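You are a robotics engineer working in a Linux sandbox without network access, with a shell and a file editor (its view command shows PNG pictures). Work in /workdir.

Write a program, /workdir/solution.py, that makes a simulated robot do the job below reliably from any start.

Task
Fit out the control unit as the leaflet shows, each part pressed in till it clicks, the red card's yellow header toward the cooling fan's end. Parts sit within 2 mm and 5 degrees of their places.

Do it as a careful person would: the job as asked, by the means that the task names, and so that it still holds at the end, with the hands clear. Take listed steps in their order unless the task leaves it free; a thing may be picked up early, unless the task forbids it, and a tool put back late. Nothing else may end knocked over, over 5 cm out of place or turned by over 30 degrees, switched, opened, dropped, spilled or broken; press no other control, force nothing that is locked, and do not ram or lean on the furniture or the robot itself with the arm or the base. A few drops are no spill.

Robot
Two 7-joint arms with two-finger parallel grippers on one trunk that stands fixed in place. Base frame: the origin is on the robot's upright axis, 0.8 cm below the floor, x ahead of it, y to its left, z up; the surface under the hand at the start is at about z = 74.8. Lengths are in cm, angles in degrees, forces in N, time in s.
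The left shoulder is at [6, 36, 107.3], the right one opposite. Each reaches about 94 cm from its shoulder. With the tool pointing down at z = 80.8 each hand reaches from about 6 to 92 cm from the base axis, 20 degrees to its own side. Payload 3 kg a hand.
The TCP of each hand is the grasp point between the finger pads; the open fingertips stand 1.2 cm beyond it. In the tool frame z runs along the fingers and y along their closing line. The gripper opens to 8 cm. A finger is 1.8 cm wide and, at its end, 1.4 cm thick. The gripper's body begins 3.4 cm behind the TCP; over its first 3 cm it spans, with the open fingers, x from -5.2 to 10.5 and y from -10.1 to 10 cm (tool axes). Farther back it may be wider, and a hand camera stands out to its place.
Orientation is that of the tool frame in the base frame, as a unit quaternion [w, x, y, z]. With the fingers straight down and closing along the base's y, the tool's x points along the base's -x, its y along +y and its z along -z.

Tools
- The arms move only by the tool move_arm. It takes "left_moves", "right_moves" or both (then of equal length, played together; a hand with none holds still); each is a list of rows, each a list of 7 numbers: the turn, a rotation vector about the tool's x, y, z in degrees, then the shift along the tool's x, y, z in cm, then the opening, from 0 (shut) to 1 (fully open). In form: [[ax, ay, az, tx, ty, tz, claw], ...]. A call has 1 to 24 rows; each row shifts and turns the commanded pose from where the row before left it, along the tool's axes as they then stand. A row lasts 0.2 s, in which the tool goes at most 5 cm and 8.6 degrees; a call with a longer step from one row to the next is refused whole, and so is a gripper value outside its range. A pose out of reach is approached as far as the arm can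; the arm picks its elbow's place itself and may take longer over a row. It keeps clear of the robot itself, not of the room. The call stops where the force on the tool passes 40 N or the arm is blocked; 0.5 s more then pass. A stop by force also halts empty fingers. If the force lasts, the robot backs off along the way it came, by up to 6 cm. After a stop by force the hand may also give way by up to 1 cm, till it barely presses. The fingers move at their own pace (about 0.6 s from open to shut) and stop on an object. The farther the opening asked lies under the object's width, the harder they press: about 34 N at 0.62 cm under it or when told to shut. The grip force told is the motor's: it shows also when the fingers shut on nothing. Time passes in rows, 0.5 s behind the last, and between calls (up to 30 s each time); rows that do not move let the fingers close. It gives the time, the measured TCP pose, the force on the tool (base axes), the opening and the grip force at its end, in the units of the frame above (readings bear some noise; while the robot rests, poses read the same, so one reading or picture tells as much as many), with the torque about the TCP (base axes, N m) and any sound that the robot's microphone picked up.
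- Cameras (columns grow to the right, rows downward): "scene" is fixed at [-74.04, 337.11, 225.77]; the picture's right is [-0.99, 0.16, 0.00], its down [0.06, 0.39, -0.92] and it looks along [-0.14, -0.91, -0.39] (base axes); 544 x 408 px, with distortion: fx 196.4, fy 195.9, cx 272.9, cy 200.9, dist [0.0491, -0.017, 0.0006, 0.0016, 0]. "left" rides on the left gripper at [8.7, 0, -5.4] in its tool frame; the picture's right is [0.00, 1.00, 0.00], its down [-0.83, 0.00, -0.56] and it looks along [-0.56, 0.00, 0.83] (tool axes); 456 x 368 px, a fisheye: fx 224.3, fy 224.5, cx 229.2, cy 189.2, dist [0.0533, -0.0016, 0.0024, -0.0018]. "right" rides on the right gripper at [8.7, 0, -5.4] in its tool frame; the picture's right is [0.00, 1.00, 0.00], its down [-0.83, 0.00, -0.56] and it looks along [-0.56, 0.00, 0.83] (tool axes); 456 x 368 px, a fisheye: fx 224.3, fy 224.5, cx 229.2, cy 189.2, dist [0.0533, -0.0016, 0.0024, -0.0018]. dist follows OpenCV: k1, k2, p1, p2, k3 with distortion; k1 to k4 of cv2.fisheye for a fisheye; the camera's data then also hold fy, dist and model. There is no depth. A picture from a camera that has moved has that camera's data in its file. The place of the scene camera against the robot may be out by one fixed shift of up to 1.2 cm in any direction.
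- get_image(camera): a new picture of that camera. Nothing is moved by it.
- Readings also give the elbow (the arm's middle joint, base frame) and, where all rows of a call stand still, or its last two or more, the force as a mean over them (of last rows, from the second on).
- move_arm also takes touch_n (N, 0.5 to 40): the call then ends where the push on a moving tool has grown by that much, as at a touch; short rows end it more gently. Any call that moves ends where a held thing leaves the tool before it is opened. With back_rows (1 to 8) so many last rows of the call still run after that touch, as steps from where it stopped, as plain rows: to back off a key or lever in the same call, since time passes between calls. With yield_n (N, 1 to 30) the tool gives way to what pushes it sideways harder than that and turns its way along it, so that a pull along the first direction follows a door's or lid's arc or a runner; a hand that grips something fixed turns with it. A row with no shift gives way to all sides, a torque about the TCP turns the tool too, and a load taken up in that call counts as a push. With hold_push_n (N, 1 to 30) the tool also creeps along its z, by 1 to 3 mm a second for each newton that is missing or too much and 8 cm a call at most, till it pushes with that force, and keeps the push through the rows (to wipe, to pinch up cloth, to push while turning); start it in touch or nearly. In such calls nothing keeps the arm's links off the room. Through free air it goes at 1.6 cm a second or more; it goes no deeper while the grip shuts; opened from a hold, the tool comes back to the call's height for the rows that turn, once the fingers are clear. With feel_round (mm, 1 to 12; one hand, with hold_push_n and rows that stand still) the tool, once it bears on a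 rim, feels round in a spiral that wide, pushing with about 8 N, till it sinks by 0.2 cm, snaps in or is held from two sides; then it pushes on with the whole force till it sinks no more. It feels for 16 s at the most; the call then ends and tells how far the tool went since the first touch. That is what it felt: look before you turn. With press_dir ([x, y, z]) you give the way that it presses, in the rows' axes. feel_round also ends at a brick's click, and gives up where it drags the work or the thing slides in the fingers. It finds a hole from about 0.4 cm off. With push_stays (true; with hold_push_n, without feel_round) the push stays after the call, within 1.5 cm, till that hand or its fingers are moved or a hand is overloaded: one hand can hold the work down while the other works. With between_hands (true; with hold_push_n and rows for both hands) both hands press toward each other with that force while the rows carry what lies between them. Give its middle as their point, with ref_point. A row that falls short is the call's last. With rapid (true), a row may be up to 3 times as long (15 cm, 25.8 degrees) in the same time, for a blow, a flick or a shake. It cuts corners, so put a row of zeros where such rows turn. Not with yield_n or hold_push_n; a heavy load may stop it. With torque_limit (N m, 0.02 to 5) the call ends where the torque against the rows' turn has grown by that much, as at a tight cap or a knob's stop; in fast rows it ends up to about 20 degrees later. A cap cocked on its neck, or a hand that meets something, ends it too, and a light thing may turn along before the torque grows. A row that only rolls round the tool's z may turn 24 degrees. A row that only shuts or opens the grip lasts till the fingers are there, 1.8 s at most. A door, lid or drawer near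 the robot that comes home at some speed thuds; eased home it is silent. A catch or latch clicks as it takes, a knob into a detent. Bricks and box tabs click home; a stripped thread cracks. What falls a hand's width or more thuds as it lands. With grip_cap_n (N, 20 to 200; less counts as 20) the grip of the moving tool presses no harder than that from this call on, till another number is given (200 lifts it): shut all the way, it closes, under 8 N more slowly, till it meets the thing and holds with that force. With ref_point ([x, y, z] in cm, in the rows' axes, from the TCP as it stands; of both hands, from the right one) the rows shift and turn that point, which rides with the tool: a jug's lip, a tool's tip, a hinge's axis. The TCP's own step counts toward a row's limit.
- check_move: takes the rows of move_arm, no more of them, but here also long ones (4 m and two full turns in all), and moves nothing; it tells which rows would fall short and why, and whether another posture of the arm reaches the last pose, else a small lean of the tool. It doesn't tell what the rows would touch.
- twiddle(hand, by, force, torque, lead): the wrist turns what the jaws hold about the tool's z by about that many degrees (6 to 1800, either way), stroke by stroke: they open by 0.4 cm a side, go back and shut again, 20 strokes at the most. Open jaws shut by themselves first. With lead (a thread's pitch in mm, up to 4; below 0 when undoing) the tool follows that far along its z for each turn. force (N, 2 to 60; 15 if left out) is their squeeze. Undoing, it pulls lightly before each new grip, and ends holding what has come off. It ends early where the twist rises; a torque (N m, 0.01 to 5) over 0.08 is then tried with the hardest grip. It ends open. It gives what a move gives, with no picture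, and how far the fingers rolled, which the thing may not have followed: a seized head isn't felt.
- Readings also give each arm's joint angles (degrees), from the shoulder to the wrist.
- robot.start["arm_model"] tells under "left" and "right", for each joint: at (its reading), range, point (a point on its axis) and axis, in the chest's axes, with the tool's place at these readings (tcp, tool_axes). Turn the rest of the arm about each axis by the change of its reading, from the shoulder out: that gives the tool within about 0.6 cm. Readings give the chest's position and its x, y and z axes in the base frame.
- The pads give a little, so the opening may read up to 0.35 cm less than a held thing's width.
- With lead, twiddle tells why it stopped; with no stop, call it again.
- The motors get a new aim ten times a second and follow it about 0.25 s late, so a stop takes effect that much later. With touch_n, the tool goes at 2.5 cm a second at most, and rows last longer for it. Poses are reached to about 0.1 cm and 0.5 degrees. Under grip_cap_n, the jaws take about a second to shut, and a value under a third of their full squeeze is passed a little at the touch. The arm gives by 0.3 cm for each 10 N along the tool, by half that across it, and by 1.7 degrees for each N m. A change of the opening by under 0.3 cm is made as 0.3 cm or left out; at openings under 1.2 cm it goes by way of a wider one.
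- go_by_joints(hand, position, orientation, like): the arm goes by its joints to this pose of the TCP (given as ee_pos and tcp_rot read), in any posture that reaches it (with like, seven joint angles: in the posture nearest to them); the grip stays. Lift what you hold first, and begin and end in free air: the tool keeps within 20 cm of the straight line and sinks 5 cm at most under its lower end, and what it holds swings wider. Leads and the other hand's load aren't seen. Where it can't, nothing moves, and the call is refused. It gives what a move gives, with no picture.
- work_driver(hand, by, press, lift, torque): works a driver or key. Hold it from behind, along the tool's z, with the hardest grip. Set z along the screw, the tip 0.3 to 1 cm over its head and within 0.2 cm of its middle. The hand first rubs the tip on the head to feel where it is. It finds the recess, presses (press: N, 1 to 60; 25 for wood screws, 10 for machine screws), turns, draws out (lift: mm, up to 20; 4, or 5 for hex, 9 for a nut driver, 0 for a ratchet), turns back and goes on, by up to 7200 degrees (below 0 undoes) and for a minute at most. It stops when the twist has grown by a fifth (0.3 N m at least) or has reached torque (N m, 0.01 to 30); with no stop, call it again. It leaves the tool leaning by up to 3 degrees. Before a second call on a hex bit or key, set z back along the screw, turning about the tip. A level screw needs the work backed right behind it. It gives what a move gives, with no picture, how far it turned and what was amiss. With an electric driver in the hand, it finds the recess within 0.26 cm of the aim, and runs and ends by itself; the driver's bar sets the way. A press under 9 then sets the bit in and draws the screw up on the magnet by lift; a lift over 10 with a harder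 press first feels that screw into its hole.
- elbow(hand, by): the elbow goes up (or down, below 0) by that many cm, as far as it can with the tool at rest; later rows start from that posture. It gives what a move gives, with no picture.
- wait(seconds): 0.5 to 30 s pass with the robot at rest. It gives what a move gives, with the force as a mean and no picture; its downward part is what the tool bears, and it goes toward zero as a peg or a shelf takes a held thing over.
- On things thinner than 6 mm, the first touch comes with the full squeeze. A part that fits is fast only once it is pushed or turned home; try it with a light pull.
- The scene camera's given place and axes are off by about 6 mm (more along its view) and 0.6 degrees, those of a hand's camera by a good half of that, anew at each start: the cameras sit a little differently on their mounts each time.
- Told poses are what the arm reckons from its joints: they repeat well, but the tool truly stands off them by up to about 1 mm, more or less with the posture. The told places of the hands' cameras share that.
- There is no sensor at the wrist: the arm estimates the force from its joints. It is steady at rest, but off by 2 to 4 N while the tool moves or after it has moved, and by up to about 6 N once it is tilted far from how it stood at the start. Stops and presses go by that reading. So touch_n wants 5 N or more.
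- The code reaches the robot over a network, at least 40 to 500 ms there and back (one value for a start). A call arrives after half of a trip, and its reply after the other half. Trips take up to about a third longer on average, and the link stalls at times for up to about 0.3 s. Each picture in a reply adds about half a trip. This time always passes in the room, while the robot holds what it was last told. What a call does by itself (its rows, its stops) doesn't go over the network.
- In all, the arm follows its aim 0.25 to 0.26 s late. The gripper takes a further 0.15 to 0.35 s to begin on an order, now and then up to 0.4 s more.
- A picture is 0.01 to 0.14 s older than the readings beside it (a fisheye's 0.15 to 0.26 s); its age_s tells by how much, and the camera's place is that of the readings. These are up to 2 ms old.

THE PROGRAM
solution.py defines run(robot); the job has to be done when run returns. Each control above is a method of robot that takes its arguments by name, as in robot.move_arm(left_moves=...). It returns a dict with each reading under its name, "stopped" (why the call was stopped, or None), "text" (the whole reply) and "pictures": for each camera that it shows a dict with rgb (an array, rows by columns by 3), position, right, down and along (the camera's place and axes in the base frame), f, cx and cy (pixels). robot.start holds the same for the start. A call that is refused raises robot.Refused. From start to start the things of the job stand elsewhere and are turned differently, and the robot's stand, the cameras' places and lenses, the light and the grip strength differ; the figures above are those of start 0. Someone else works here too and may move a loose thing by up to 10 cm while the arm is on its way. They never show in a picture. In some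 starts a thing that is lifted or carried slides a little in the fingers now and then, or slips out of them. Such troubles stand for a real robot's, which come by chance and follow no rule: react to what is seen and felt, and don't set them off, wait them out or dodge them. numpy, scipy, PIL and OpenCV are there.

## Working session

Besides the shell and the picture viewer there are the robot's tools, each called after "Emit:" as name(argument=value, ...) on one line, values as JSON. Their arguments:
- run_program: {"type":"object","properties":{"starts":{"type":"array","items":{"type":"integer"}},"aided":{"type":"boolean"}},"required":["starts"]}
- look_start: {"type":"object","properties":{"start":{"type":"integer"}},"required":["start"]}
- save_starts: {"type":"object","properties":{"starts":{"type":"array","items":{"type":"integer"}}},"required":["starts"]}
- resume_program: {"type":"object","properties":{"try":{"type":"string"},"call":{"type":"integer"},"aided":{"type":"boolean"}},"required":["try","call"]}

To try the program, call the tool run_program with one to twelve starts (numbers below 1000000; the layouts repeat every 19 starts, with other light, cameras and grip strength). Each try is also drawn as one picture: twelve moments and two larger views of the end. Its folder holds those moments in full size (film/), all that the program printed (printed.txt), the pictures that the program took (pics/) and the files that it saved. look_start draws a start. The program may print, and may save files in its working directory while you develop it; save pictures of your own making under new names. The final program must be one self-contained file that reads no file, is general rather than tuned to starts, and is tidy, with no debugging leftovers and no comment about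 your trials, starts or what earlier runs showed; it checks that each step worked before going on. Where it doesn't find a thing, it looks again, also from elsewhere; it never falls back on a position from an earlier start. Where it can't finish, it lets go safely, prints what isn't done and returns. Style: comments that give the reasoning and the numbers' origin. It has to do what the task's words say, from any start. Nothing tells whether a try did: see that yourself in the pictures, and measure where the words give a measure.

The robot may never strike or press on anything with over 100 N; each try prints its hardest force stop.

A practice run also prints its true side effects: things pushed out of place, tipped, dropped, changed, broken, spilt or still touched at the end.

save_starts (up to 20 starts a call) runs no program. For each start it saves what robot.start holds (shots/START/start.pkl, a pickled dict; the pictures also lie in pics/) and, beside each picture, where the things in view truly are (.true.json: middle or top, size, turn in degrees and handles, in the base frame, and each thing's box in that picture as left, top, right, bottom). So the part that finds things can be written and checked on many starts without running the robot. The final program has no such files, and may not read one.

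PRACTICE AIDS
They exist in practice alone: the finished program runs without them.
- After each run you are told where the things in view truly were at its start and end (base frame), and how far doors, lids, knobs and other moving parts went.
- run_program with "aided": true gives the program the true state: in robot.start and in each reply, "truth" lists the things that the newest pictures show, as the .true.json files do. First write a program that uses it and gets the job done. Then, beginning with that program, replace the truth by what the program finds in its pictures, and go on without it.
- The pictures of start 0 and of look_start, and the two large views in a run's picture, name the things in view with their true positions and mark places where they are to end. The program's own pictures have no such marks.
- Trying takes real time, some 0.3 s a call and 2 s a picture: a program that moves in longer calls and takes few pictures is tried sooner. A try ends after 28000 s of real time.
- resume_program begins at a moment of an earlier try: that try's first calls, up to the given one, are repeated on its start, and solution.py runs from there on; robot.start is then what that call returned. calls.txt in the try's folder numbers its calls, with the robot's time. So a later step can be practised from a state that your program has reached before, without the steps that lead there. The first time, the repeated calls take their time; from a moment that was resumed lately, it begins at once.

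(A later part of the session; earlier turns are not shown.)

```bash
cd /workdir && cat src/55_things.py src/57_marks.py src/60_scene.py src/70_travel.py
```

```text
# ------------------------------------------------------------ the loose parts

@dataclass(eq=False)
class Thing:
    """Something loose on the bench; of no kind if it is not one of the parts."""
    kind: Kind
    pose: np.ndarray
    boxes: Boxes   # in its own frame
    misfits: dict  # for each kind that it might be, how badly its outlines fit, in pixels
    views: list = None  # the close pictures of it


@dataclass(eq=False)
class Blob:
    """A patch of one colour in a picture, with its outline cast on the surface under it."""
    view: View
    colour: str
    shadow: np.ndarray
    area: float
    pixel: float   # cm to a pixel there
    yellow: bool
    middle: np.ndarray


BEARINGS = np.array([(np.cos(a), np.sin(a)) for a in np.arange(24) * np.pi / 12])


def floor_in(view, top, height):
    """The pixels beyond the bench's outline that show a pale floor, rather than a white part that juts out."""
    coarse = np.stack(np.meshgrid(*(np.arange(2.0, n, 4) for n in view.rgb.shape[1::-1])), -1)
    beyond = cv2.resize(1 - cv2.erode(top, disc(3))[cells_of(view.on_level(coarse, height))], view.rgb.shape[1::-1])
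    pale = np.float32(beyond * (view.likeness("white") > 0.45))
    light = view.tints[0]
    share, total = (cv2.blur(image, (61, 61)) for image in (pale, pale * light))
    return (beyond > 0) & (share > 0.15) & (light * share < np.maximum(1.15 * total, 1.1 * share))


def find_blobs(view, top, height):
    """The patches of the parts' colours in a picture, with their outlines cast on this level."""
    blobs = []
    for colour in ("warm", "blue", "green", "black", "white"):
        mask = (view.likeness(colour) > 0.45).astype(np.uint8)
        if colour == "white":  # the blurred rim of a warm thing passes for white
            mask &= 1 - cv2.dilate((view.likeness("warm") > 0.45).astype(np.uint8), disc(5))
            mask[floor_in(view, top, height)] = 0
        if colour == "green":  # the wire entries nearly cut a terminal block in two
            mask = cv2.morphologyEx(mask, cv2.MORPH_CLOSE, disc(3))
        mask = cv2.morphologyEx(mask, cv2.MORPH_OPEN, disc(3))
        for contour in cv2.findContours(mask, cv2.RETR_EXTERNAL, cv2.CHAIN_APPROX_NONE)[0]:
            shadow = view.on_level(contour[:, 0].astype(float), height)
            area = cv2.contourArea(np.float32(shadow[:, :2]))
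            if len(contour) >= 14 and (5 if colour == "black" else 0.8) < area < 150:
                inside = cv2.drawContours(np.zeros_like(mask), [contour], 0, 1, -1) & mask
                _, warmth, greenness = (np.median(tint[inside > 0]) for tint in view.tints)
                ray = shadow.mean(0) - view.eye
                middle = shadow.mean(0) + 0.8 * ray / ray[2]  # the parts' middles are some 0.8 cm up
                blobs.append(Blob(view, colour, shadow, area, np.linalg.norm(ray) / view.focal[0], greenness > -0.1 * warmth, middle[:2]))
    # The card's can and chips and the fan's hub are not things of their own.
    hosts = [(b, cv2.convexHull(np.float32(b.shadow[:, :2]))) for b in blobs if b.colour in ("warm", "black")]
    return [b for b in blobs if not any(
        host is not b and cv2.pointPolygonTest(hull, b.shadow.mean(0)[:2].tolist(), False) > 0 for host, hull in hosts)]


def resting_poses(kind):
    """How a part can lie, with how unusual that is: on its broadest face it is steadiest."""
    if kind is CARD:  # on its rest, or slipped half off it
        tilts = [t for t in itertools.product(range(-28, 29, 7), repeat=2) if np.hypot(*t) < 32]
        return [(turn((*tilt, 0)), 0.0) for tilt in tilts]
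    faces = {0: turn(Y * 90), 1: turn(X * 90), 2: np.eye(4)}
    axes = (0, 2) if kind in (PILLAR, FAN) else (0, 1, 2)
    return [(faces[axis], 0.0 if axis == np.argmin(kind.size) else 0.35) for axis in axes]


def match_outlines(kind, blobs, height, scale):
    """The pose in which a part of this kind casts the blobs' outlines best, and the misfit in pixels.

    Outlines are compared by their extents in 24 directions, for each way to lie and each 4 degrees of turn.
    """
    rounding = blobs[0].pixel + 0.04  # blur and bevels take off the corners
    solids = [s for s in kind.solids if s.family == blobs[0].colour]
    vertices = np.vstack([replace(s, size=np.maximum(np.array(s.size) - 2 * rounding / scale, 0)).vertices(scale) for s in solids])
    faces, oddness = zip(*resting_poses(kind))
    yaws = np.array([turn(Z * yaw) for yaw in range(0, 360 if kind in (PILLAR, CARD) else 180, 4)])
    poses = (yaws[:, None] @ np.array(faces)).reshape(-1, 4, 4)
    turned = vertices @ poses[:, :3, :3].transpose(0, 2, 1)
    extents = turned[..., :2] @ BEARINGS.T
    poses[:, 2, 3] = resting = height - boxes_of(kind.solids, scale).at(poses).lowest()
    poses[:, :2, 3] = np.mean([b.middle for b in blobs], 0)
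    unknowns = 3 if kind is CARD else 2  # only the card's height is not given by the bench
    for _ in range(3):
        misses, slopes = [], []
        for blob in blobs:
            eye, weight = blob.view.eye, 1 / (blob.pixel + 0.03)
            offset = poses[:, :3, 3] - eye
            spread = (height - eye[2]) / (offset[:, 2:] + turned[..., 2])
            cast = (spread[..., None] * (extents + (offset[:, :2] @ BEARINGS.T)[:, None])).max(1)
            miss = ((blob.shadow - eye)[:, :2] @ BEARINGS.T).max(0) + 0.5 * blob.pixel - cast - rounding * spread.mean()
            misses.append(weight * (miss - np.clip(miss.mean(1, keepdims=True), -0.4 * blob.pixel, 0.4 * blob.pixel)))
            slopes.append(weight * np.dstack([spread.mean(1)[:, None, None] * BEARINGS, -cast / offset[:, 2:]])[..., :unknowns])
        J, transposed = np.hstack(slopes), np.hstack(slopes).transpose(0, 2, 1)
        poses[:, :unknowns, 3] += np.clip(np.linalg.solve(transposed @ J, transposed @ np.hstack(misses)[..., None])[..., 0], -1.5, 1.5)
    # A picture that shows only a piece of the thing must not spoil the others' verdict.
    misfit = np.minimum(np.sqrt(np.square(misses).mean(2)), 4).mean(0) + np.tile(oddness, len(yaws))
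    misfit += np.maximum(resting - poses[:, 2, 3] - 0.5, 0)  # nothing is sunk into the bench
    return poses[misfit.argmin()], misfit.min()


def make_things(blobs, height, scale):
    """Group the blobs of several pictures by place and colour, and tell what each group is."""
    groups = []
    for blob in sorted(blobs, key=lambda b: b.pixel):
        home = [g for g in groups if g[0].colour == blob.colour and np.linalg.norm(g[0].middle - blob.middle) < 1.8]
        if not home:
            groups.append([blob])
        elif len(home[0]) < 4 and all(b.view is not blob.view for b in home[0]):
            home[0].append(blob)
    things = []
    for group in groups:
        colour, yellow = group[0].colour, np.mean([b.yellow for b in group]) > 0.5
        kinds = [k for k in KINDS if k.colour == colour and k is not CARD]
        if colour == "warm":  # the card measures 57 square cm; half of that will do, as it may lie aslant
            kinds = [ORANGE_RELAY, YELLOW_FUSE if yellow else RED_FUSE] + [CARD] * int(group[0].area > 28)
        matches = {kind: match_outlines(kind, group, height, scale) for kind in kinds}
        misfits = {kind: misfit for kind, (_, misfit) in matches.items()}
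        kind = min(kinds, key=misfits.get)
        if misfits[kind] < 2.2:
            things.append(Thing(kind, matches[kind][0], boxes_of(kind.solids, scale), misfits))
        else:  # the card's rest, which is 1.2 cm high, or things that touch
            pose, size = rectangle_round(group[0].shadow[:, :2], height + 0.6 * scale)
            things.append(Thing(None, pose, Boxes([np.eye(4)], [(size[0] / 2, size[1] / 2, 0.6 * scale)]), misfits))
    return things


# ------------------------------------------------------- which end is the top

def marks_of(kind):
    """What tells a part's top: a tone, spots that have it, spots that don't, and the way their face looks."""
    def spots(xs, ys, zs):
        return np.array(list(itertools.product(xs, ys, zs)), float)

    x, y, z = np.array(kind.size) / 2
    if kind.ways:  # wire entries on both sides, above the middle
        entries = 0.762 * (np.arange(kind.ways) - (kind.ways - 1) / 2)
        return [("dark", spots(entries, [side * y], (0.4, 0.5, 0.6)), spots(entries, [side * y], (-0.5, -0.2)), side * Y)
                for side in (-1, 1)]
    if kind is PILLAR:  # the pin, which shows from all round, but not from an end
        return [("white", spots([0], [0], (1.5, 1.6, 1.7)), spots([0], [0], (-1.6, -1.7, -1.8)), None)]
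    if kind is CARD:  # the yellow header, against the chips at the other end
        return [("pale", spots([3], (-1, 0, 1), [0.3]), spots([-3], (-1, 0, 1), [-0.5]), Z)]
    if kind is FAN:  # the hub
        return [("pale", spots((-0.2, 0.2), (-0.2, 0.2), [z]), spots((-0.9, 0.9), (-0.9, 0.9), [z]), Z)]
    across = np.linspace(-0.55, 0.55, 7) * x  # the rating, printed across the top
    return [("dark" if kind.colour in ("white", "yellow") else "pale",
             spots(across, (-0.12, 0, 0.12), [z]), spots(across, (-0.7, -0.55, 0.55, 0.7), [z]), Z)]


def facing_marks(kind, pose, scale, eye):
    """The marks that face the eye, with their spots in the base frame."""
    for tone, marked, plain, normal in marks_of(kind):
        toward = unit(eye - place(pose, scale * marked.mean(0))) @ pose[:3, :3]
        if abs(toward[2]) < 0.5 if normal is None else toward @ normal > 0.33:
            yield tone, place(pose, scale * marked), place(pose, scale * plain)


def mark_strengths(kind, pose, scale, view, blockers):
    """How clearly the picture shows each of the marks that this pose puts in its view.

    In this measure a blank face gives 0.05 at the most and the faintest print 0.15.
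    """
    return [np.subtract(*(view.sample(view.likeness(tone), view.pixels(p)).mean() for p in (marked, plain)))
            for tone, marked, plain in facing_marks(kind, pose, scale, view.eye)
            if view.sees(np.vstack([marked, plain]), blockers).all()]


def lookalike_poses(kind, pose):
    """The poses that differ in how the part would go into its socket, but hardly in its outline."""
    if kind is CARD:
        return [pose, pose @ turn(Z * 180)]
    if kind is PILLAR and abs(pose[2, 2]) > 0.9:  # it cannot stand on its pin
        return [pose]
    x, y, z = kind.size
    quarters = [turn(axis * 90) for axis, a, b in ((X, y, z), (Y, x, z)) if abs(a - b) < 0.3]
    return [pose @ quarter @ flip for quarter in [np.eye(4)] + quarters for flip in (np.eye(4), turn(X * 180))]


# ------------------------------------------------------ what stands where

WAYPOINTS = np.array(list(itertools.product(range(30, 85, 3), range(-54, 55, 3))), float)


class Scene:
    """What is known of the bench and all that is on it."""

    def __init__(self):
        self.board, self.scale = shift(0, 0, BENCH_GUESS + BOARD_HEIGHT), 1.0
        self.outline = None      # of the bench's top
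        self.top = None          # the grid's cells within it
        self.clutter = Boxes()   # the leaflet and the other big things
        self.hazard = None       # for each cell, how bad it would be if a part fell there
        self.things = []
        self.fitted = []
        self.calibrated = False

    @property
    def height(self):
        return self.board[2, 3] - BOARD_HEIGHT * self.scale

    def inset(self, points):
        """How far the points lie inside the bench's outline."""
        return np.array([cv2.pointPolygonTest(self.outline, (float(p[0]), float(p[1])), True) for p in points])

    def fitted_boxes(self):
        """The fitted parts in the board's frame."""
        return sum((boxes_of(s.kind.solids, self.scale).at(seated_pose(s, self.scale)) for s in self.fitted), Boxes())

    def unit_boxes(self):
        """The control unit as it stands now."""
        return (boxes_of([CHASSIS, *SOCKETS, *CAPACITORS, *STUDS], self.scale) + self.fitted_boxes()).at(self.board)

    def coloured(self, family):
        """All known things that may show in this colour."""
        placed = ([((*CHASSIS_RIM, *SOCKETS, *CAPACITORS, *STUDS), self.board)]
                  + [(s.kind.solids, self.board @ seated_pose(s, self.scale)) for s in self.fitted]
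                  + [(t.kind.solids, t.pose) for t in self.things if t.kind])
        boxes = [boxes_of([s for s in solids if s.family == family], self.scale).at(pose) for solids, pose in placed]
        card_rest = [t.boxes.at(t.pose) for t in self.things if not t.kind and family == "white" and t.boxes.halves[0, 1] > 2]
        return sum(boxes + card_rest, self.clutter)

    def loose_boxes(self, but=None, parts_only=False):
        return sum((t.boxes.at(t.pose) for t in self.things if t is not but and (t.kind or not parts_only)), Boxes())

    def obstacles(self, but=None):
        return self.unit_boxes() + self.clutter + self.loose_boxes(but)

    def safest_ways(self, places):
        """For each place the hazard of carrying a part from there to the first one, and the next place on that way."""
        lengths = np.linalg.norm(places[:, None] - places, axis=2)
        a, b = np.nonzero(lengths < 14)
        legs = np.zeros_like(lengths)
        legs[a, b] = lengths[a, b] * self.hazard[cells_of(np.linspace(places[a], places[b], 8))].mean(0) + 0.1
        return dijkstra(legs, indices=0, return_predecessors=True)

    def map_bench(self, views):
        """Find the bench's outline, the big things that stand on it, and where a fallen part is hard to get back."""
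        bench, looks = map_of(views, "bench", self.height)
        self.outline = cv2.convexHull(np.float32(patches(bench > 0, 5)[0]))
        corners = np.int32((self.outline - GRID[0, 0]) / CELL)[..., ::-1].copy()
        self.top = cv2.fillConvexPoly(np.zeros(bench.shape, np.uint8), corners, 1)
        off_board = (abs(place(inverse(self.board), grid_at(0))[..., :2]) > np.array(CHASSIS.size[:2]) * self.scale / 2 + 1).any(-1)
        self.clutter = Boxes()
        for i, cells in enumerate(patches((self.top > 0) & off_board & (looks > 0) & (bench == 0), 7.5)):
            pose, size = rectangle_round(cells, self.height)
            if i == 0 and size[0] > 30:
                self.clutter += leaflet_box(cells, self.height)
            else:  # a carton or a spool; they are less than 10 cm high
                self.clutter += Boxes([pose], [(size[0] / 2, size[1] / 2, 10)])
        cluttered = self.clutter.contain(grid_at(self.height + 2).reshape(-1, 3)).reshape(bench.shape)
        # A part bounces a few cm; one that goes over the bench's edge is lost for good.
        self.hazard = 1 + sum(weight * np.maximum(1 - CELL * cv2.distanceTransform(np.uint8(safe), cv2.DIST_L2, 3) / reach, 0)
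                              for safe, weight, reach in ((self.top, 10, 10), (off_board, 6, 5), (~cluttered, 6, 8)))

    def note(self, views):
        """Bring the list of loose things up to date with these pictures."""
        blockers = self.unit_boxes() + self.clutter

        def whole(blob):
            view, centre = blob.view, blob.shadow.mean(0)
            return (np.linalg.norm(centre[:2] - view.eye[:2]) < 1.25 * (view.eye[2] - self.height) and self.inset([centre])[0] > -1.5
                    and view.sees(blob.shadow + 2.5 * blob.pixel * unit(blob.shadow - centre)).all()
                    and not blockers.hide(view.eye, blob.shadow).any())

        def absent(thing):
            centre = thing.pose[None, :3, 3]
            return any(v.sees(centre, blockers)[0] and v.sample(v.likeness("bench"), v.pixels(centre))[0] > 0.7 for v in views
                       if np.linalg.norm(centre[0, :2] - v.eye[:2]) < 1.25 * (v.eye[2] - self.height))

        blobs = [blob for view in views for blob in find_blobs(view, self.top, self.height) if whole(blob)]
        seen = sorted(make_things(blobs, self.height, self.scale), key=lambda thing: thing.misfits.get(thing.kind, np.inf))
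        # Two things cannot be in one place: the newer and better fitting one stands for both.
        earlier, self.things, chassis = self.things, [], blockers[:1].grown(-0.8)
        for thing in sorted(seen + earlier, key=lambda thing: not thing.kind):
            on_bench = self.inset([thing.pose[:3, 3]])[0] > (-0.7 if thing.kind else 1)
            if on_bench and not absent(thing) and thing.boxes.at(thing.pose).gap(self.loose_boxes() + chassis) > -0.25:
                self.things.append(thing)


# ------------------------------------------------------- moving about the bench

# The fitted unit is 6.3 cm high at the most. Anything may have been moved since it was last seen, so hands
# and loads travel higher than that. They go lower only straight down, right after a look, feeling for a touch.
CEILING = 7.5
REACH = 74  # from a shoulder in the ground plan, for a hand that points down just over the ceiling
ROOM = 2.0  # the arm lags behind its aim and cuts corners, so it needs this much round it on its way


class Body:
    """Both arms, moved about the scene without touching it or each other."""

    def __init__(self, robot, scene):
        self.link, self.scene = Link(robot), scene
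        self.arms = Arm(self.link, "left"), Arm(self.link, "right")

    def other(self, arm):
        return self.arms[arm is self.arms[0]]

    def clearance(self, boxes, poses, obstacles):
        """The room that these boxes have at each of the poses; just over the ceiling it is ROOM."""
        boxes = boxes.at(poses)
        return np.minimum(boxes.gap(obstacles), boxes.lowest() - self.scene.height - CEILING + ROOM)

    def hover(self, boxes, poses):
        """The poses raised straight up till the boxes are over the ceiling."""
        poses = np.array(poses)
        poses[..., 2, 3] += np.maximum(self.scene.height + CEILING + 0.3 - boxes.at(poses).lowest(), 0)
        return poses

    def rise(self, arm):
        goal = self.hover(arm.boxes(), arm.aim)
        for _ in range(3):  # the first move after a press falls short by as much as the arm gave under it
            if goal[2, 3] < arm.aim[2, 3] + 0.8 or arm.move(goal, step=2.5):
                return
        raise Trouble(f"the {arm.side} hand was stopped on its way up")

    def tracks(self, arm, goal):
        """Ground plans for the way to a goal: with a load over the open bench, then straight, then by the arm's mid range."""
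        start, end = arm.aim[:2, 3], goal[:2, 3]
        if arm.load:
            places = np.vstack([end, start, WAYPOINTS[np.linalg.norm(WAYPOINTS - arm.shoulder[:2], axis=1) < REACH]])
            following, path = self.scene.safest_ways(places)[1], [1]
            while path[-1]:
                path.append(max(following[path[-1]], 0))
            yield places[path]
        yield np.array([start, end])
        yield np.array([start, arm.shoulder[:2] + 0.7 * REACH * unit((start + end) / 2 - arm.shoulder[:2]), end])

    def way(self, arm, track, goal, joints):
        """Poses along a track that turn as the joints would turn the tool, and whether the arm reaches them all.

        Turning the short way round could run the wrist into its stop.
        """
        def postures(count):
            return np.linspace(arm.joints, joints, count)

        rough = arm.kinematics.forward(postures(13))[0]
        angle = 12 * max(distance(a, b)[1] for a, b in zip(rough, rough[1:]))
        run = np.r_[0, np.cumsum(np.linalg.norm(np.diff(track, axis=0), axis=1))]
        count = 2 + int(max(angle / 8, np.hypot(run[-1], goal[2, 3] - arm.aim[2, 3]) / 4.6))
        poses = arm.kinematics.forward(postures(count))[0]
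        poses[:, :2, 3] = np.transpose([np.interp(np.linspace(0, run[-1], count), run, line) for line in track.T])
        poses[:, 2, 3] = np.linspace(arm.aim[2, 3], goal[2, 3], count)
        poses[0], poses[-1] = arm.aim, goal
        return poses, arm.kinematics.follow(poses, postures(count))[1].all()

    def travel(self, arm, goal, meeting=False, opening=None):
        """Go to a pose in free air, as low as is safe. Unless they are to meet, the other hand makes room."""
        (joints,), (strain,) = arm.kinematics.solve(goal[None], room=1)
        if np.isinf(strain):
            raise Trouble(f"the {arm.side} hand cannot reach there")
        self.rise(arm)
        for track in self.tracks(arm, goal):
            poses, reached = self.way(arm, track, goal, joints)
            if reached:
                break
        other = self.other(arm)
        if not meeting and min(arm.sign * (track[1:, 1] - other.aim[1, 3])) < 38:
            self.park(other)
        if opening and not arm.load:
            arm.claw = min(opening / 8, 1.0)
        obstacles = self.scene.obstacles() + other.boxes().grown(1.0).at(other.aim)
        boxes = arm.boxes()
        room = min(ROOM, self.clearance(boxes, np.array([arm.aim, goal]), obstacles).min()) - 0.3
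        for level in self.scene.height + np.array([0, 12, 15, 19, 25, 32]):
            poses[:, 2, 3] = np.maximum(poses[:, 2, 3], level)
            if self.clearance(boxes, poses, obstacles).min() >= room:
                break
        else:
            raise Trouble(f"the {arm.side} hand finds no free way")
        if not arm.trace([*poses, goal]) and self.link.reply["stopped"]:
            raise Trouble(f"the {arm.side} hand was stopped on its way")
        # The arm picks its elbow's place itself; now and then that has to be put right, in which it may sink by 5 cm.
        cramped = arm.kinematics.strain(arm.joints) > strain + (4 if arm.load else 1.5)
        if cramped or (distance(arm.pose, goal) > (0.4, 2)).any():
            print("   swing", arm.side, bool(arm.load), reached, np.round(arm.joints), np.round(joints), np.round(distance(arm.pose, goal), 1))  # DEV
            arm.move(raised(arm.aim, 5))
            arm.swing(raised(goal, 5), joints)
            arm.move(goal)
        if (distance(arm.pose, goal) > (0.6, 3)).any():
            arm.kinematics.missed.append(goal)
            raise Trouble(f"the {arm.side} hand fell short")

    def park(self, arm):
        goal = shift(np.multiply(PARKED, (1, arm.sign, 1))) @ TOOL_DOWN
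        if distance(arm.aim, goal)[0] > 1:
            self.travel(arm, goal, meeting=True)

    def effort(self, arm, poses, boxes=padded_hand(8)):
        """What it takes to go to each pose: infinite where there is no room or it is out of reach."""
        cost = np.full(len(poses), np.inf)
        free = self.clearance(boxes, poses, self.scene.obstacles()) >= ROOM
        if free.any():
            joints, strain = arm.kinematics.solve(poses[free])
            cost[free] = strain + abs(joints - arm.joints).max(1) / 60
        return cost
```

```bash
cd /workdir && cat src/75_look.py src/77_fallen.py
```

```text
# -------------------------------------------------------------------- looking

def overview(body, offset):
    """Eight pictures that cover the bench, from 38 cm above it, where the hands clear all that stands there."""
    views = []
    for x, tilt, y in ((44, 18, 14), (44, 18, -14), (58, 25, -14), (58, 25, 14)):
        goals = {arm: tool_for_camera((x - offset, y + offset + 28 * arm.sign, 112), tilt, 0) for arm in body.arms}
        if views:
            move_together(goals)
        else:
            for arm in body.arms:
                body.travel(arm, goals[arm], meeting=True, opening=8)
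        views += [arm.look() for arm in body.arms]
    return views


def tour_of_board(body, arm):
    """Six pictures of the board with the hand turned as differently as can be, to calibrate its camera."""
    centre = body.scene.board[:3, 3]
    poses = np.array([tool_for_camera(centre + 23 * place(turn(Z * heading) @ turn(-Y * (tilt - 10)), Z), tilt, heading)
                      for heading in range(0, 360, 20) for tilt in (4, 20, 36, 52)])
    cost = body.effort(arm, poses)
    poses, cost = poses[np.isfinite(cost)], cost[np.isfinite(cost)]
    if not len(poses):
        return []
    chosen = [poses[cost.argmin()]]
    for _ in range(5):
        # A tilt tells as much as a turn about the vertical that is twice as large.
        novelty = [min(np.linalg.norm((pose - c)[:3, :3] * [[1], [1], [2]]) for c in chosen) for pose in poses]
        chosen.append(poses[np.argmax(novelty - 0.05 * cost)])
    rolls = arm.kinematics.solve(np.array(chosen))[0][:, 6]
    views = []
    for i in np.argsort(rolls * np.sign(rolls.mean() - arm.joints[6])):
        body.travel(arm, chosen[i])
        views.append(arm.look())
    return views


def survey(body, offset):
    """Find the board, the bench and all that is on it. The first survey also calibrates the cameras."""
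    scene = body.scene
    views = overview(body, offset)
    if not scene.calibrated:
        for arm in body.arms:
            learn_palette(arm, views)
    board, scale = spot_board(views, scene.board[2, 3])
    near = sorted(views, key=lambda view: np.linalg.norm(view.eye - board[:3, 3]))[:5]
    if scene.calibrated:
        level = leeway_along(np.eye(3), (1, 1, 0), (0, 0, 3))
        board, agreed = max((fit_pose(near, LANDMARKS, scene.scale, board @ way, level, (6, 4, 2), scene.fitted_boxes().at(board @ way))
                             for way in (np.eye(4), turn(Z * 180))), key=lambda fit: fit[1])
        scene.board = board if agreed > 0.4 else scene.board
    else:
        scene.board, scene.scale, _ = calibrate(near, board, scale, (6, 5, 4, 3))
        scene.map_bench(views)
        near += [view for arm in body.arms for view in tour_of_board(body, arm)]
        scene.board, scene.scale, agreed = calibrate(near, scene.board, scene.scale, (6, 4, 3, 2, 2))
    if agreed <= 0.4:
        raise Trouble("the pictures do not agree on the board's place")
    scene.calibrated, scene.things = True, [thing for thing in scene.things if thing.kind]
    scene.map_bench(views)
    scene.note(views)


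def viewpoints(centre, far):
    """Tool poses that show a point from all round, 41 degrees off the vertical, and a cost for the other distance."""
    ways = list(itertools.product((False, True), range(0, 360, 30), ((0, 22), (0, 37), (0, 54), (30, 54), (-30, 54))))
    poses = [tool_for_camera(centre + (1.4 if farther else 1) * place(turn(Z * bearing), (12.5, 0, 14.5)), tilt, bearing + 180 + aside)
             for farther, bearing, (aside, tilt) in ways]
    return np.array(poses), np.array([2.4 * (way[0] != far) for way in ways])


def next_look(body, thing, views, unseen=(), far=False):
    """Go where the thing is in full view, from a new side, with the most of these poses' marks facing the camera."""
    scene, centre = body.scene, thing.pose[:3, 3]
    poses, cost = viewpoints(centre, far or thing.kind is CARD)
    blockers = scene.obstacles(but=thing)
    corners = np.vstack([place(thing.pose, solid.vertices(scene.scale)) for solid in thing.kind.solids]) + 0.1 * Z
    for i, eye in enumerate((poses @ CAMERA)[:, :3, 3]):
        hidden = blockers.grown(0.1).hide(eye, corners)
        cost[i] += 2.5 * hidden.any() + 3 * hidden.mean()
        cost[i] -= 3 * min(2, sum(any(facing_marks(thing.kind, pose, scene.scale, eye)) for pose in unseen))
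        cost[i] += sum(np.interp(unit(eye - centre) @ unit(view.eye - centre), (0.6, 0.95, 1), (0, 3, 12)) for view in views)
    # The hand on the thing's side is the first choice, as it does not send the other away.
    costs = np.array([cost + body.effort(arm, poses) - np.clip(arm.sign * centre[1] / 15, -1.5, 1.5) for arm in body.arms])
    which, best = np.unravel_index(costs.argmin(), costs.shape)
    if np.isinf(costs.min()):
        raise Trouble(f"no hand gets near enough to see the {thing.kind.name}")
    body.travel(body.arms[which], poses[best], opening=8)
    return body.arms[which].look()


def look_round(body, kind, centre, count, far=False):
    """Pictures from all round a place where a part of this kind may be."""
    views = []
    for _ in range(count):
        views.append(next_look(body, Thing(kind, shift(centre), Boxes(), {}), views, far=far))
    return views


def refit(scene, thing, views, reaches):
    """Fit a lying thing's pose to the pictures' edges; gives the pose and the agreement."""
    lifted = thing.kind is CARD
    leeway = leeway_along(thing.pose[:3, :3], (0.5, 0.5, 0.3 * lifted), (4 * lifted, 4 * lifted, 6))
    return fit_pose(views, thing.kind.outlined, scene.scale, thing.pose, leeway, reaches, scene.obstacles(but=thing))


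def top_evidence(scene, thing, views):
    """For each of the thing's lookalike poses, the mean strength of its marks; NaN if no picture could show them."""
    blockers, table = scene.obstacles(but=thing), []
    for view in views:
        own = refit(scene, thing, [view], (4, 2))[0]  # the print is too small to be hit with another picture's error
        table.append([mark_strengths(thing.kind, pose, scene.scale, view, blockers) for pose in lookalike_poses(thing.kind, own)])
    return np.array([np.mean(sum(column, []) or np.nan) for column in zip(*table)])


def examine(body, thing):
    """Look at a thing from close by till it is clear that it is this part, and which end is its top."""
    scene, kind, views = body.scene, thing.kind, []
    unseen = lookalike_poses(kind, thing.pose)
    while len(views) < 5:
        views.append(next_look(body, thing, views, unseen))
        scene.note(views)
        same = [t for t in scene.things if t.kind is kind and np.linalg.norm(t.pose[:2, 3] - thing.pose[:2, 3]) < 1.5]
        if not same:
            return None
        thing = same[0]
        thing.pose, agreed = refit(scene, thing, views, (4, 2))
        poses, strengths = lookalike_poses(kind, thing.pose), top_evidence(scene, thing, views)
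        unseen = [pose for pose, strength in zip(poses, strengths) if np.isnan(strength)]
        # An end that could not be seen counts for just more than a blank one.
        ranks = np.argsort(np.nan_to_num(strengths, nan=0.07))
        thing.pose, thing.views = poses[ranks[-1]], views
        print("   examine", kind.name, np.round(strengths, 2), round(thing.misfits[kind], 2), round(agreed, 2))  # DEV
        clear = strengths[ranks[-1]] > (0.4 if kind in (PILLAR, CARD, FAN) else 0.11) or len(poses) == 1
        if clear and len(views) > (kind is CARD or agreed < 0.8):  # a tilt or a doubtful outline takes two pictures
            return thing
    if len(unseen) != 1 and not strengths[ranks[-1]] > 0.07:
        raise Trouble(f"the {kind.name} shows no top")
    return thing


# ------------------------------------------------------- finding a fallen part
# A fallen part may lie aslant, on the board or against something of its own colour, where its outline does not
# stand free. It is where all pictures show its colour and no known thing accounts for that.

def lattice(centre, reach, cell):
    """Points so far apart in a block that reaches this far from its centre along each axis."""
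    return centre + np.stack(np.meshgrid(*(np.arange(-r, r + cell / 2, cell) for r in reach), indexing="ij"), -1)


def presence(scene, kind, views, points):
    """For each point of a lattice: 1 if all pictures put an unknown thing of the part's colour there, below 0 if not."""
    family = kind.outlined[0].family
    hole = 3.6 if kind is CARD else 1.6 if kind is FAN else 0.6  # the can, the hub, print and wire entries
    shown = []
    for view in views:
        size = hole * view.focal[0] / np.linalg.norm(points.mean((0, 1, 2)) - view.eye)
        image = cv2.morphologyEx(view.likeness("bright green" if kind.ways else family), cv2.MORPH_CLOSE, disc(size))
        shown.append(np.clip((view.sample(image, view.pixels(points)) - 0.35) / 0.2, -1, 1))
    likely = (np.sum(np.array(shown) > 0, 0) >= 2) & (points[..., 2] > scene.height) & (scene.top[cells_of(points)] > 0)
    known, alike = scene.unit_boxes() + scene.clutter + scene.loose_boxes(parts_only=True), scene.coloured(family).grown(0.12)
    votes, inner = np.full(likely.shape, -0.5), cv2.erode(scene.top, disc(3))
    for chunk in np.array_split(np.argwhere(likely), 1 + likely.sum() // 4000):
        cells = tuple(chunk.T)
        here, total = points[cells], 0
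        for view, vote in zip(views, (s[cells] for s in shown)):
            past_bench = inner[cells_of(view.on_level(view.pixels(here), scene.height))] == 0
            explained = past_bench | alike.hide(view.eye, here + 12 * unit(here - view.eye))
            total += view.sees(here, known) * np.where(vote > 0, vote * ~explained, 2 * vote)
        votes[cells] = np.where(known.contain(here), -0.3, np.maximum(total / len(views), -0.5))
    return votes


def fill_in(kind, scale, points, votes):
    """Poses of a part that cover as many votes as they can, the best first: random ones, improved step by step."""
    solid, cell = kind.outlined[0], points[1, 0, 0, 0] - points[0, 0, 0, 0]
    inner = lattice(0, (0.85,) * 3, 0.425).reshape(-1, 3)
    inner = scale * (inner[np.hypot(*inner.T[:2]) < (1 if solid.round else 2)] * solid.size / 2 + solid.middle)

    def score(poses):
        spots = inner @ poses[:, :3, :3].transpose(0, 2, 1) + poses[:, None, :3, 3]
        return map_coordinates(votes, np.moveaxis(spots - points[0, 0, 0], -1, 0) / cell, order=1, cval=-0.5).mean(1)

    faces = [np.eye(4)] if kind is CARD else [np.eye(4), turn(X * 90), turn(Y * 90)]
    middle = np.average(points.reshape(-1, 3), 0, np.maximum(gaussian_filter(votes, 1), 1e-3).ravel() ** 4)
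    poses = np.array([shift(middle) @ turn(RANDOM.normal(0, 15, 3)) @ turn(Z * yaw) @ face for face in faces for yaw in range(0, 360, 8)])
    scores = score(poses)
    for size in np.geomspace(1, 0.1, 120):
        steps = RANDOM.normal(0, size, (len(poses), 6)) * (0.3, 0.3, 0.3, 9, 9, 9)
        trials = poses.copy()
        trials[:, :3, 3] += steps[:, :3]
        trials[:, :3, :3] = Rotation.from_rotvec(steps[:, 3:], degrees=True).as_matrix() @ poses[:, :3, :3]
        tried = score(trials)
        poses[tried > scores], scores = trials[tried > scores], np.maximum(tried, scores)
    return poses[np.argsort(-scores)]


def identify(body, kind, spot):
    """The part of this kind that lies, in any way, at this spot; None if pictures from all round do not bear that out."""
    scene = body.scene
    views = look_round(body, kind, spot, 5)
    reach = max(kind.outlined[0].size) + 1
    points = lattice(spot, (reach, reach, 0.7 * reach), reach / 24)
    scene.things = [t for t in scene.things if t.kind or not t.boxes.grown(0.5).at(t.pose).contain(spot[None])[0]]
    poses = fill_in(kind, scene.scale, points, presence(scene, kind, views, points))
    leeway = leeway_along(np.eye(3), (0.3,) * 3, (10,) * 3)
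    pose, agreed = max((fit_pose(views, kind.outlined, scene.scale, pose, leeway, (4, 3, 2), scene.obstacles())
                        for pose in poses[:24:2]), key=lambda fit: fit[1])
    if kind is PILLAR:  # of all its turns about its axis, the one in which the usual grasps come from above
        pose = frame(Z + 0.01 * X, pose[:3, 2], pose[:3, 3])
    print("   located", np.round(pose[:3, 3], 2), np.round(pose[2, :3], 2), round(agreed, 2))  # DEV
    return Thing(kind, pose, boxes_of(kind.solids, scene.scale), {kind: 0.0}, views) if agreed > 0.4 else None


def locate(body, kind, centre, views, ruled_out):
    """Find a part of this kind in these pictures from all round a place. Spots that prove wrong are ruled out."""
    scene = body.scene
    points = lattice((*centre[:2], scene.height + 4), (20, 20, 3.8), 0.4)
    votes = gaussian_filter(presence(scene, kind, views, points), 0.7)
    votes *= np.interp(points[..., 2] - scene.height, (3, 8), (1, 0.5))  # it seldom stays on top of something
    for _ in range(2):
        for wrong in ruled_out:
            votes[np.linalg.norm(points - wrong, axis=-1) < 2.5] *= 0.3
        spot = points[np.unravel_index(votes.argmax(), votes.shape)]
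        print("   locate", kind.name, np.round(spot, 1), round(votes.max(), 2))  # DEV
        if votes.max() < 0.1:
            break
        if thing := identify(body, kind, spot):
            scene.things.append(thing)
            return thing
        ruled_out.append(spot)
    raise Trouble(f"no {kind.name} is in sight")
```

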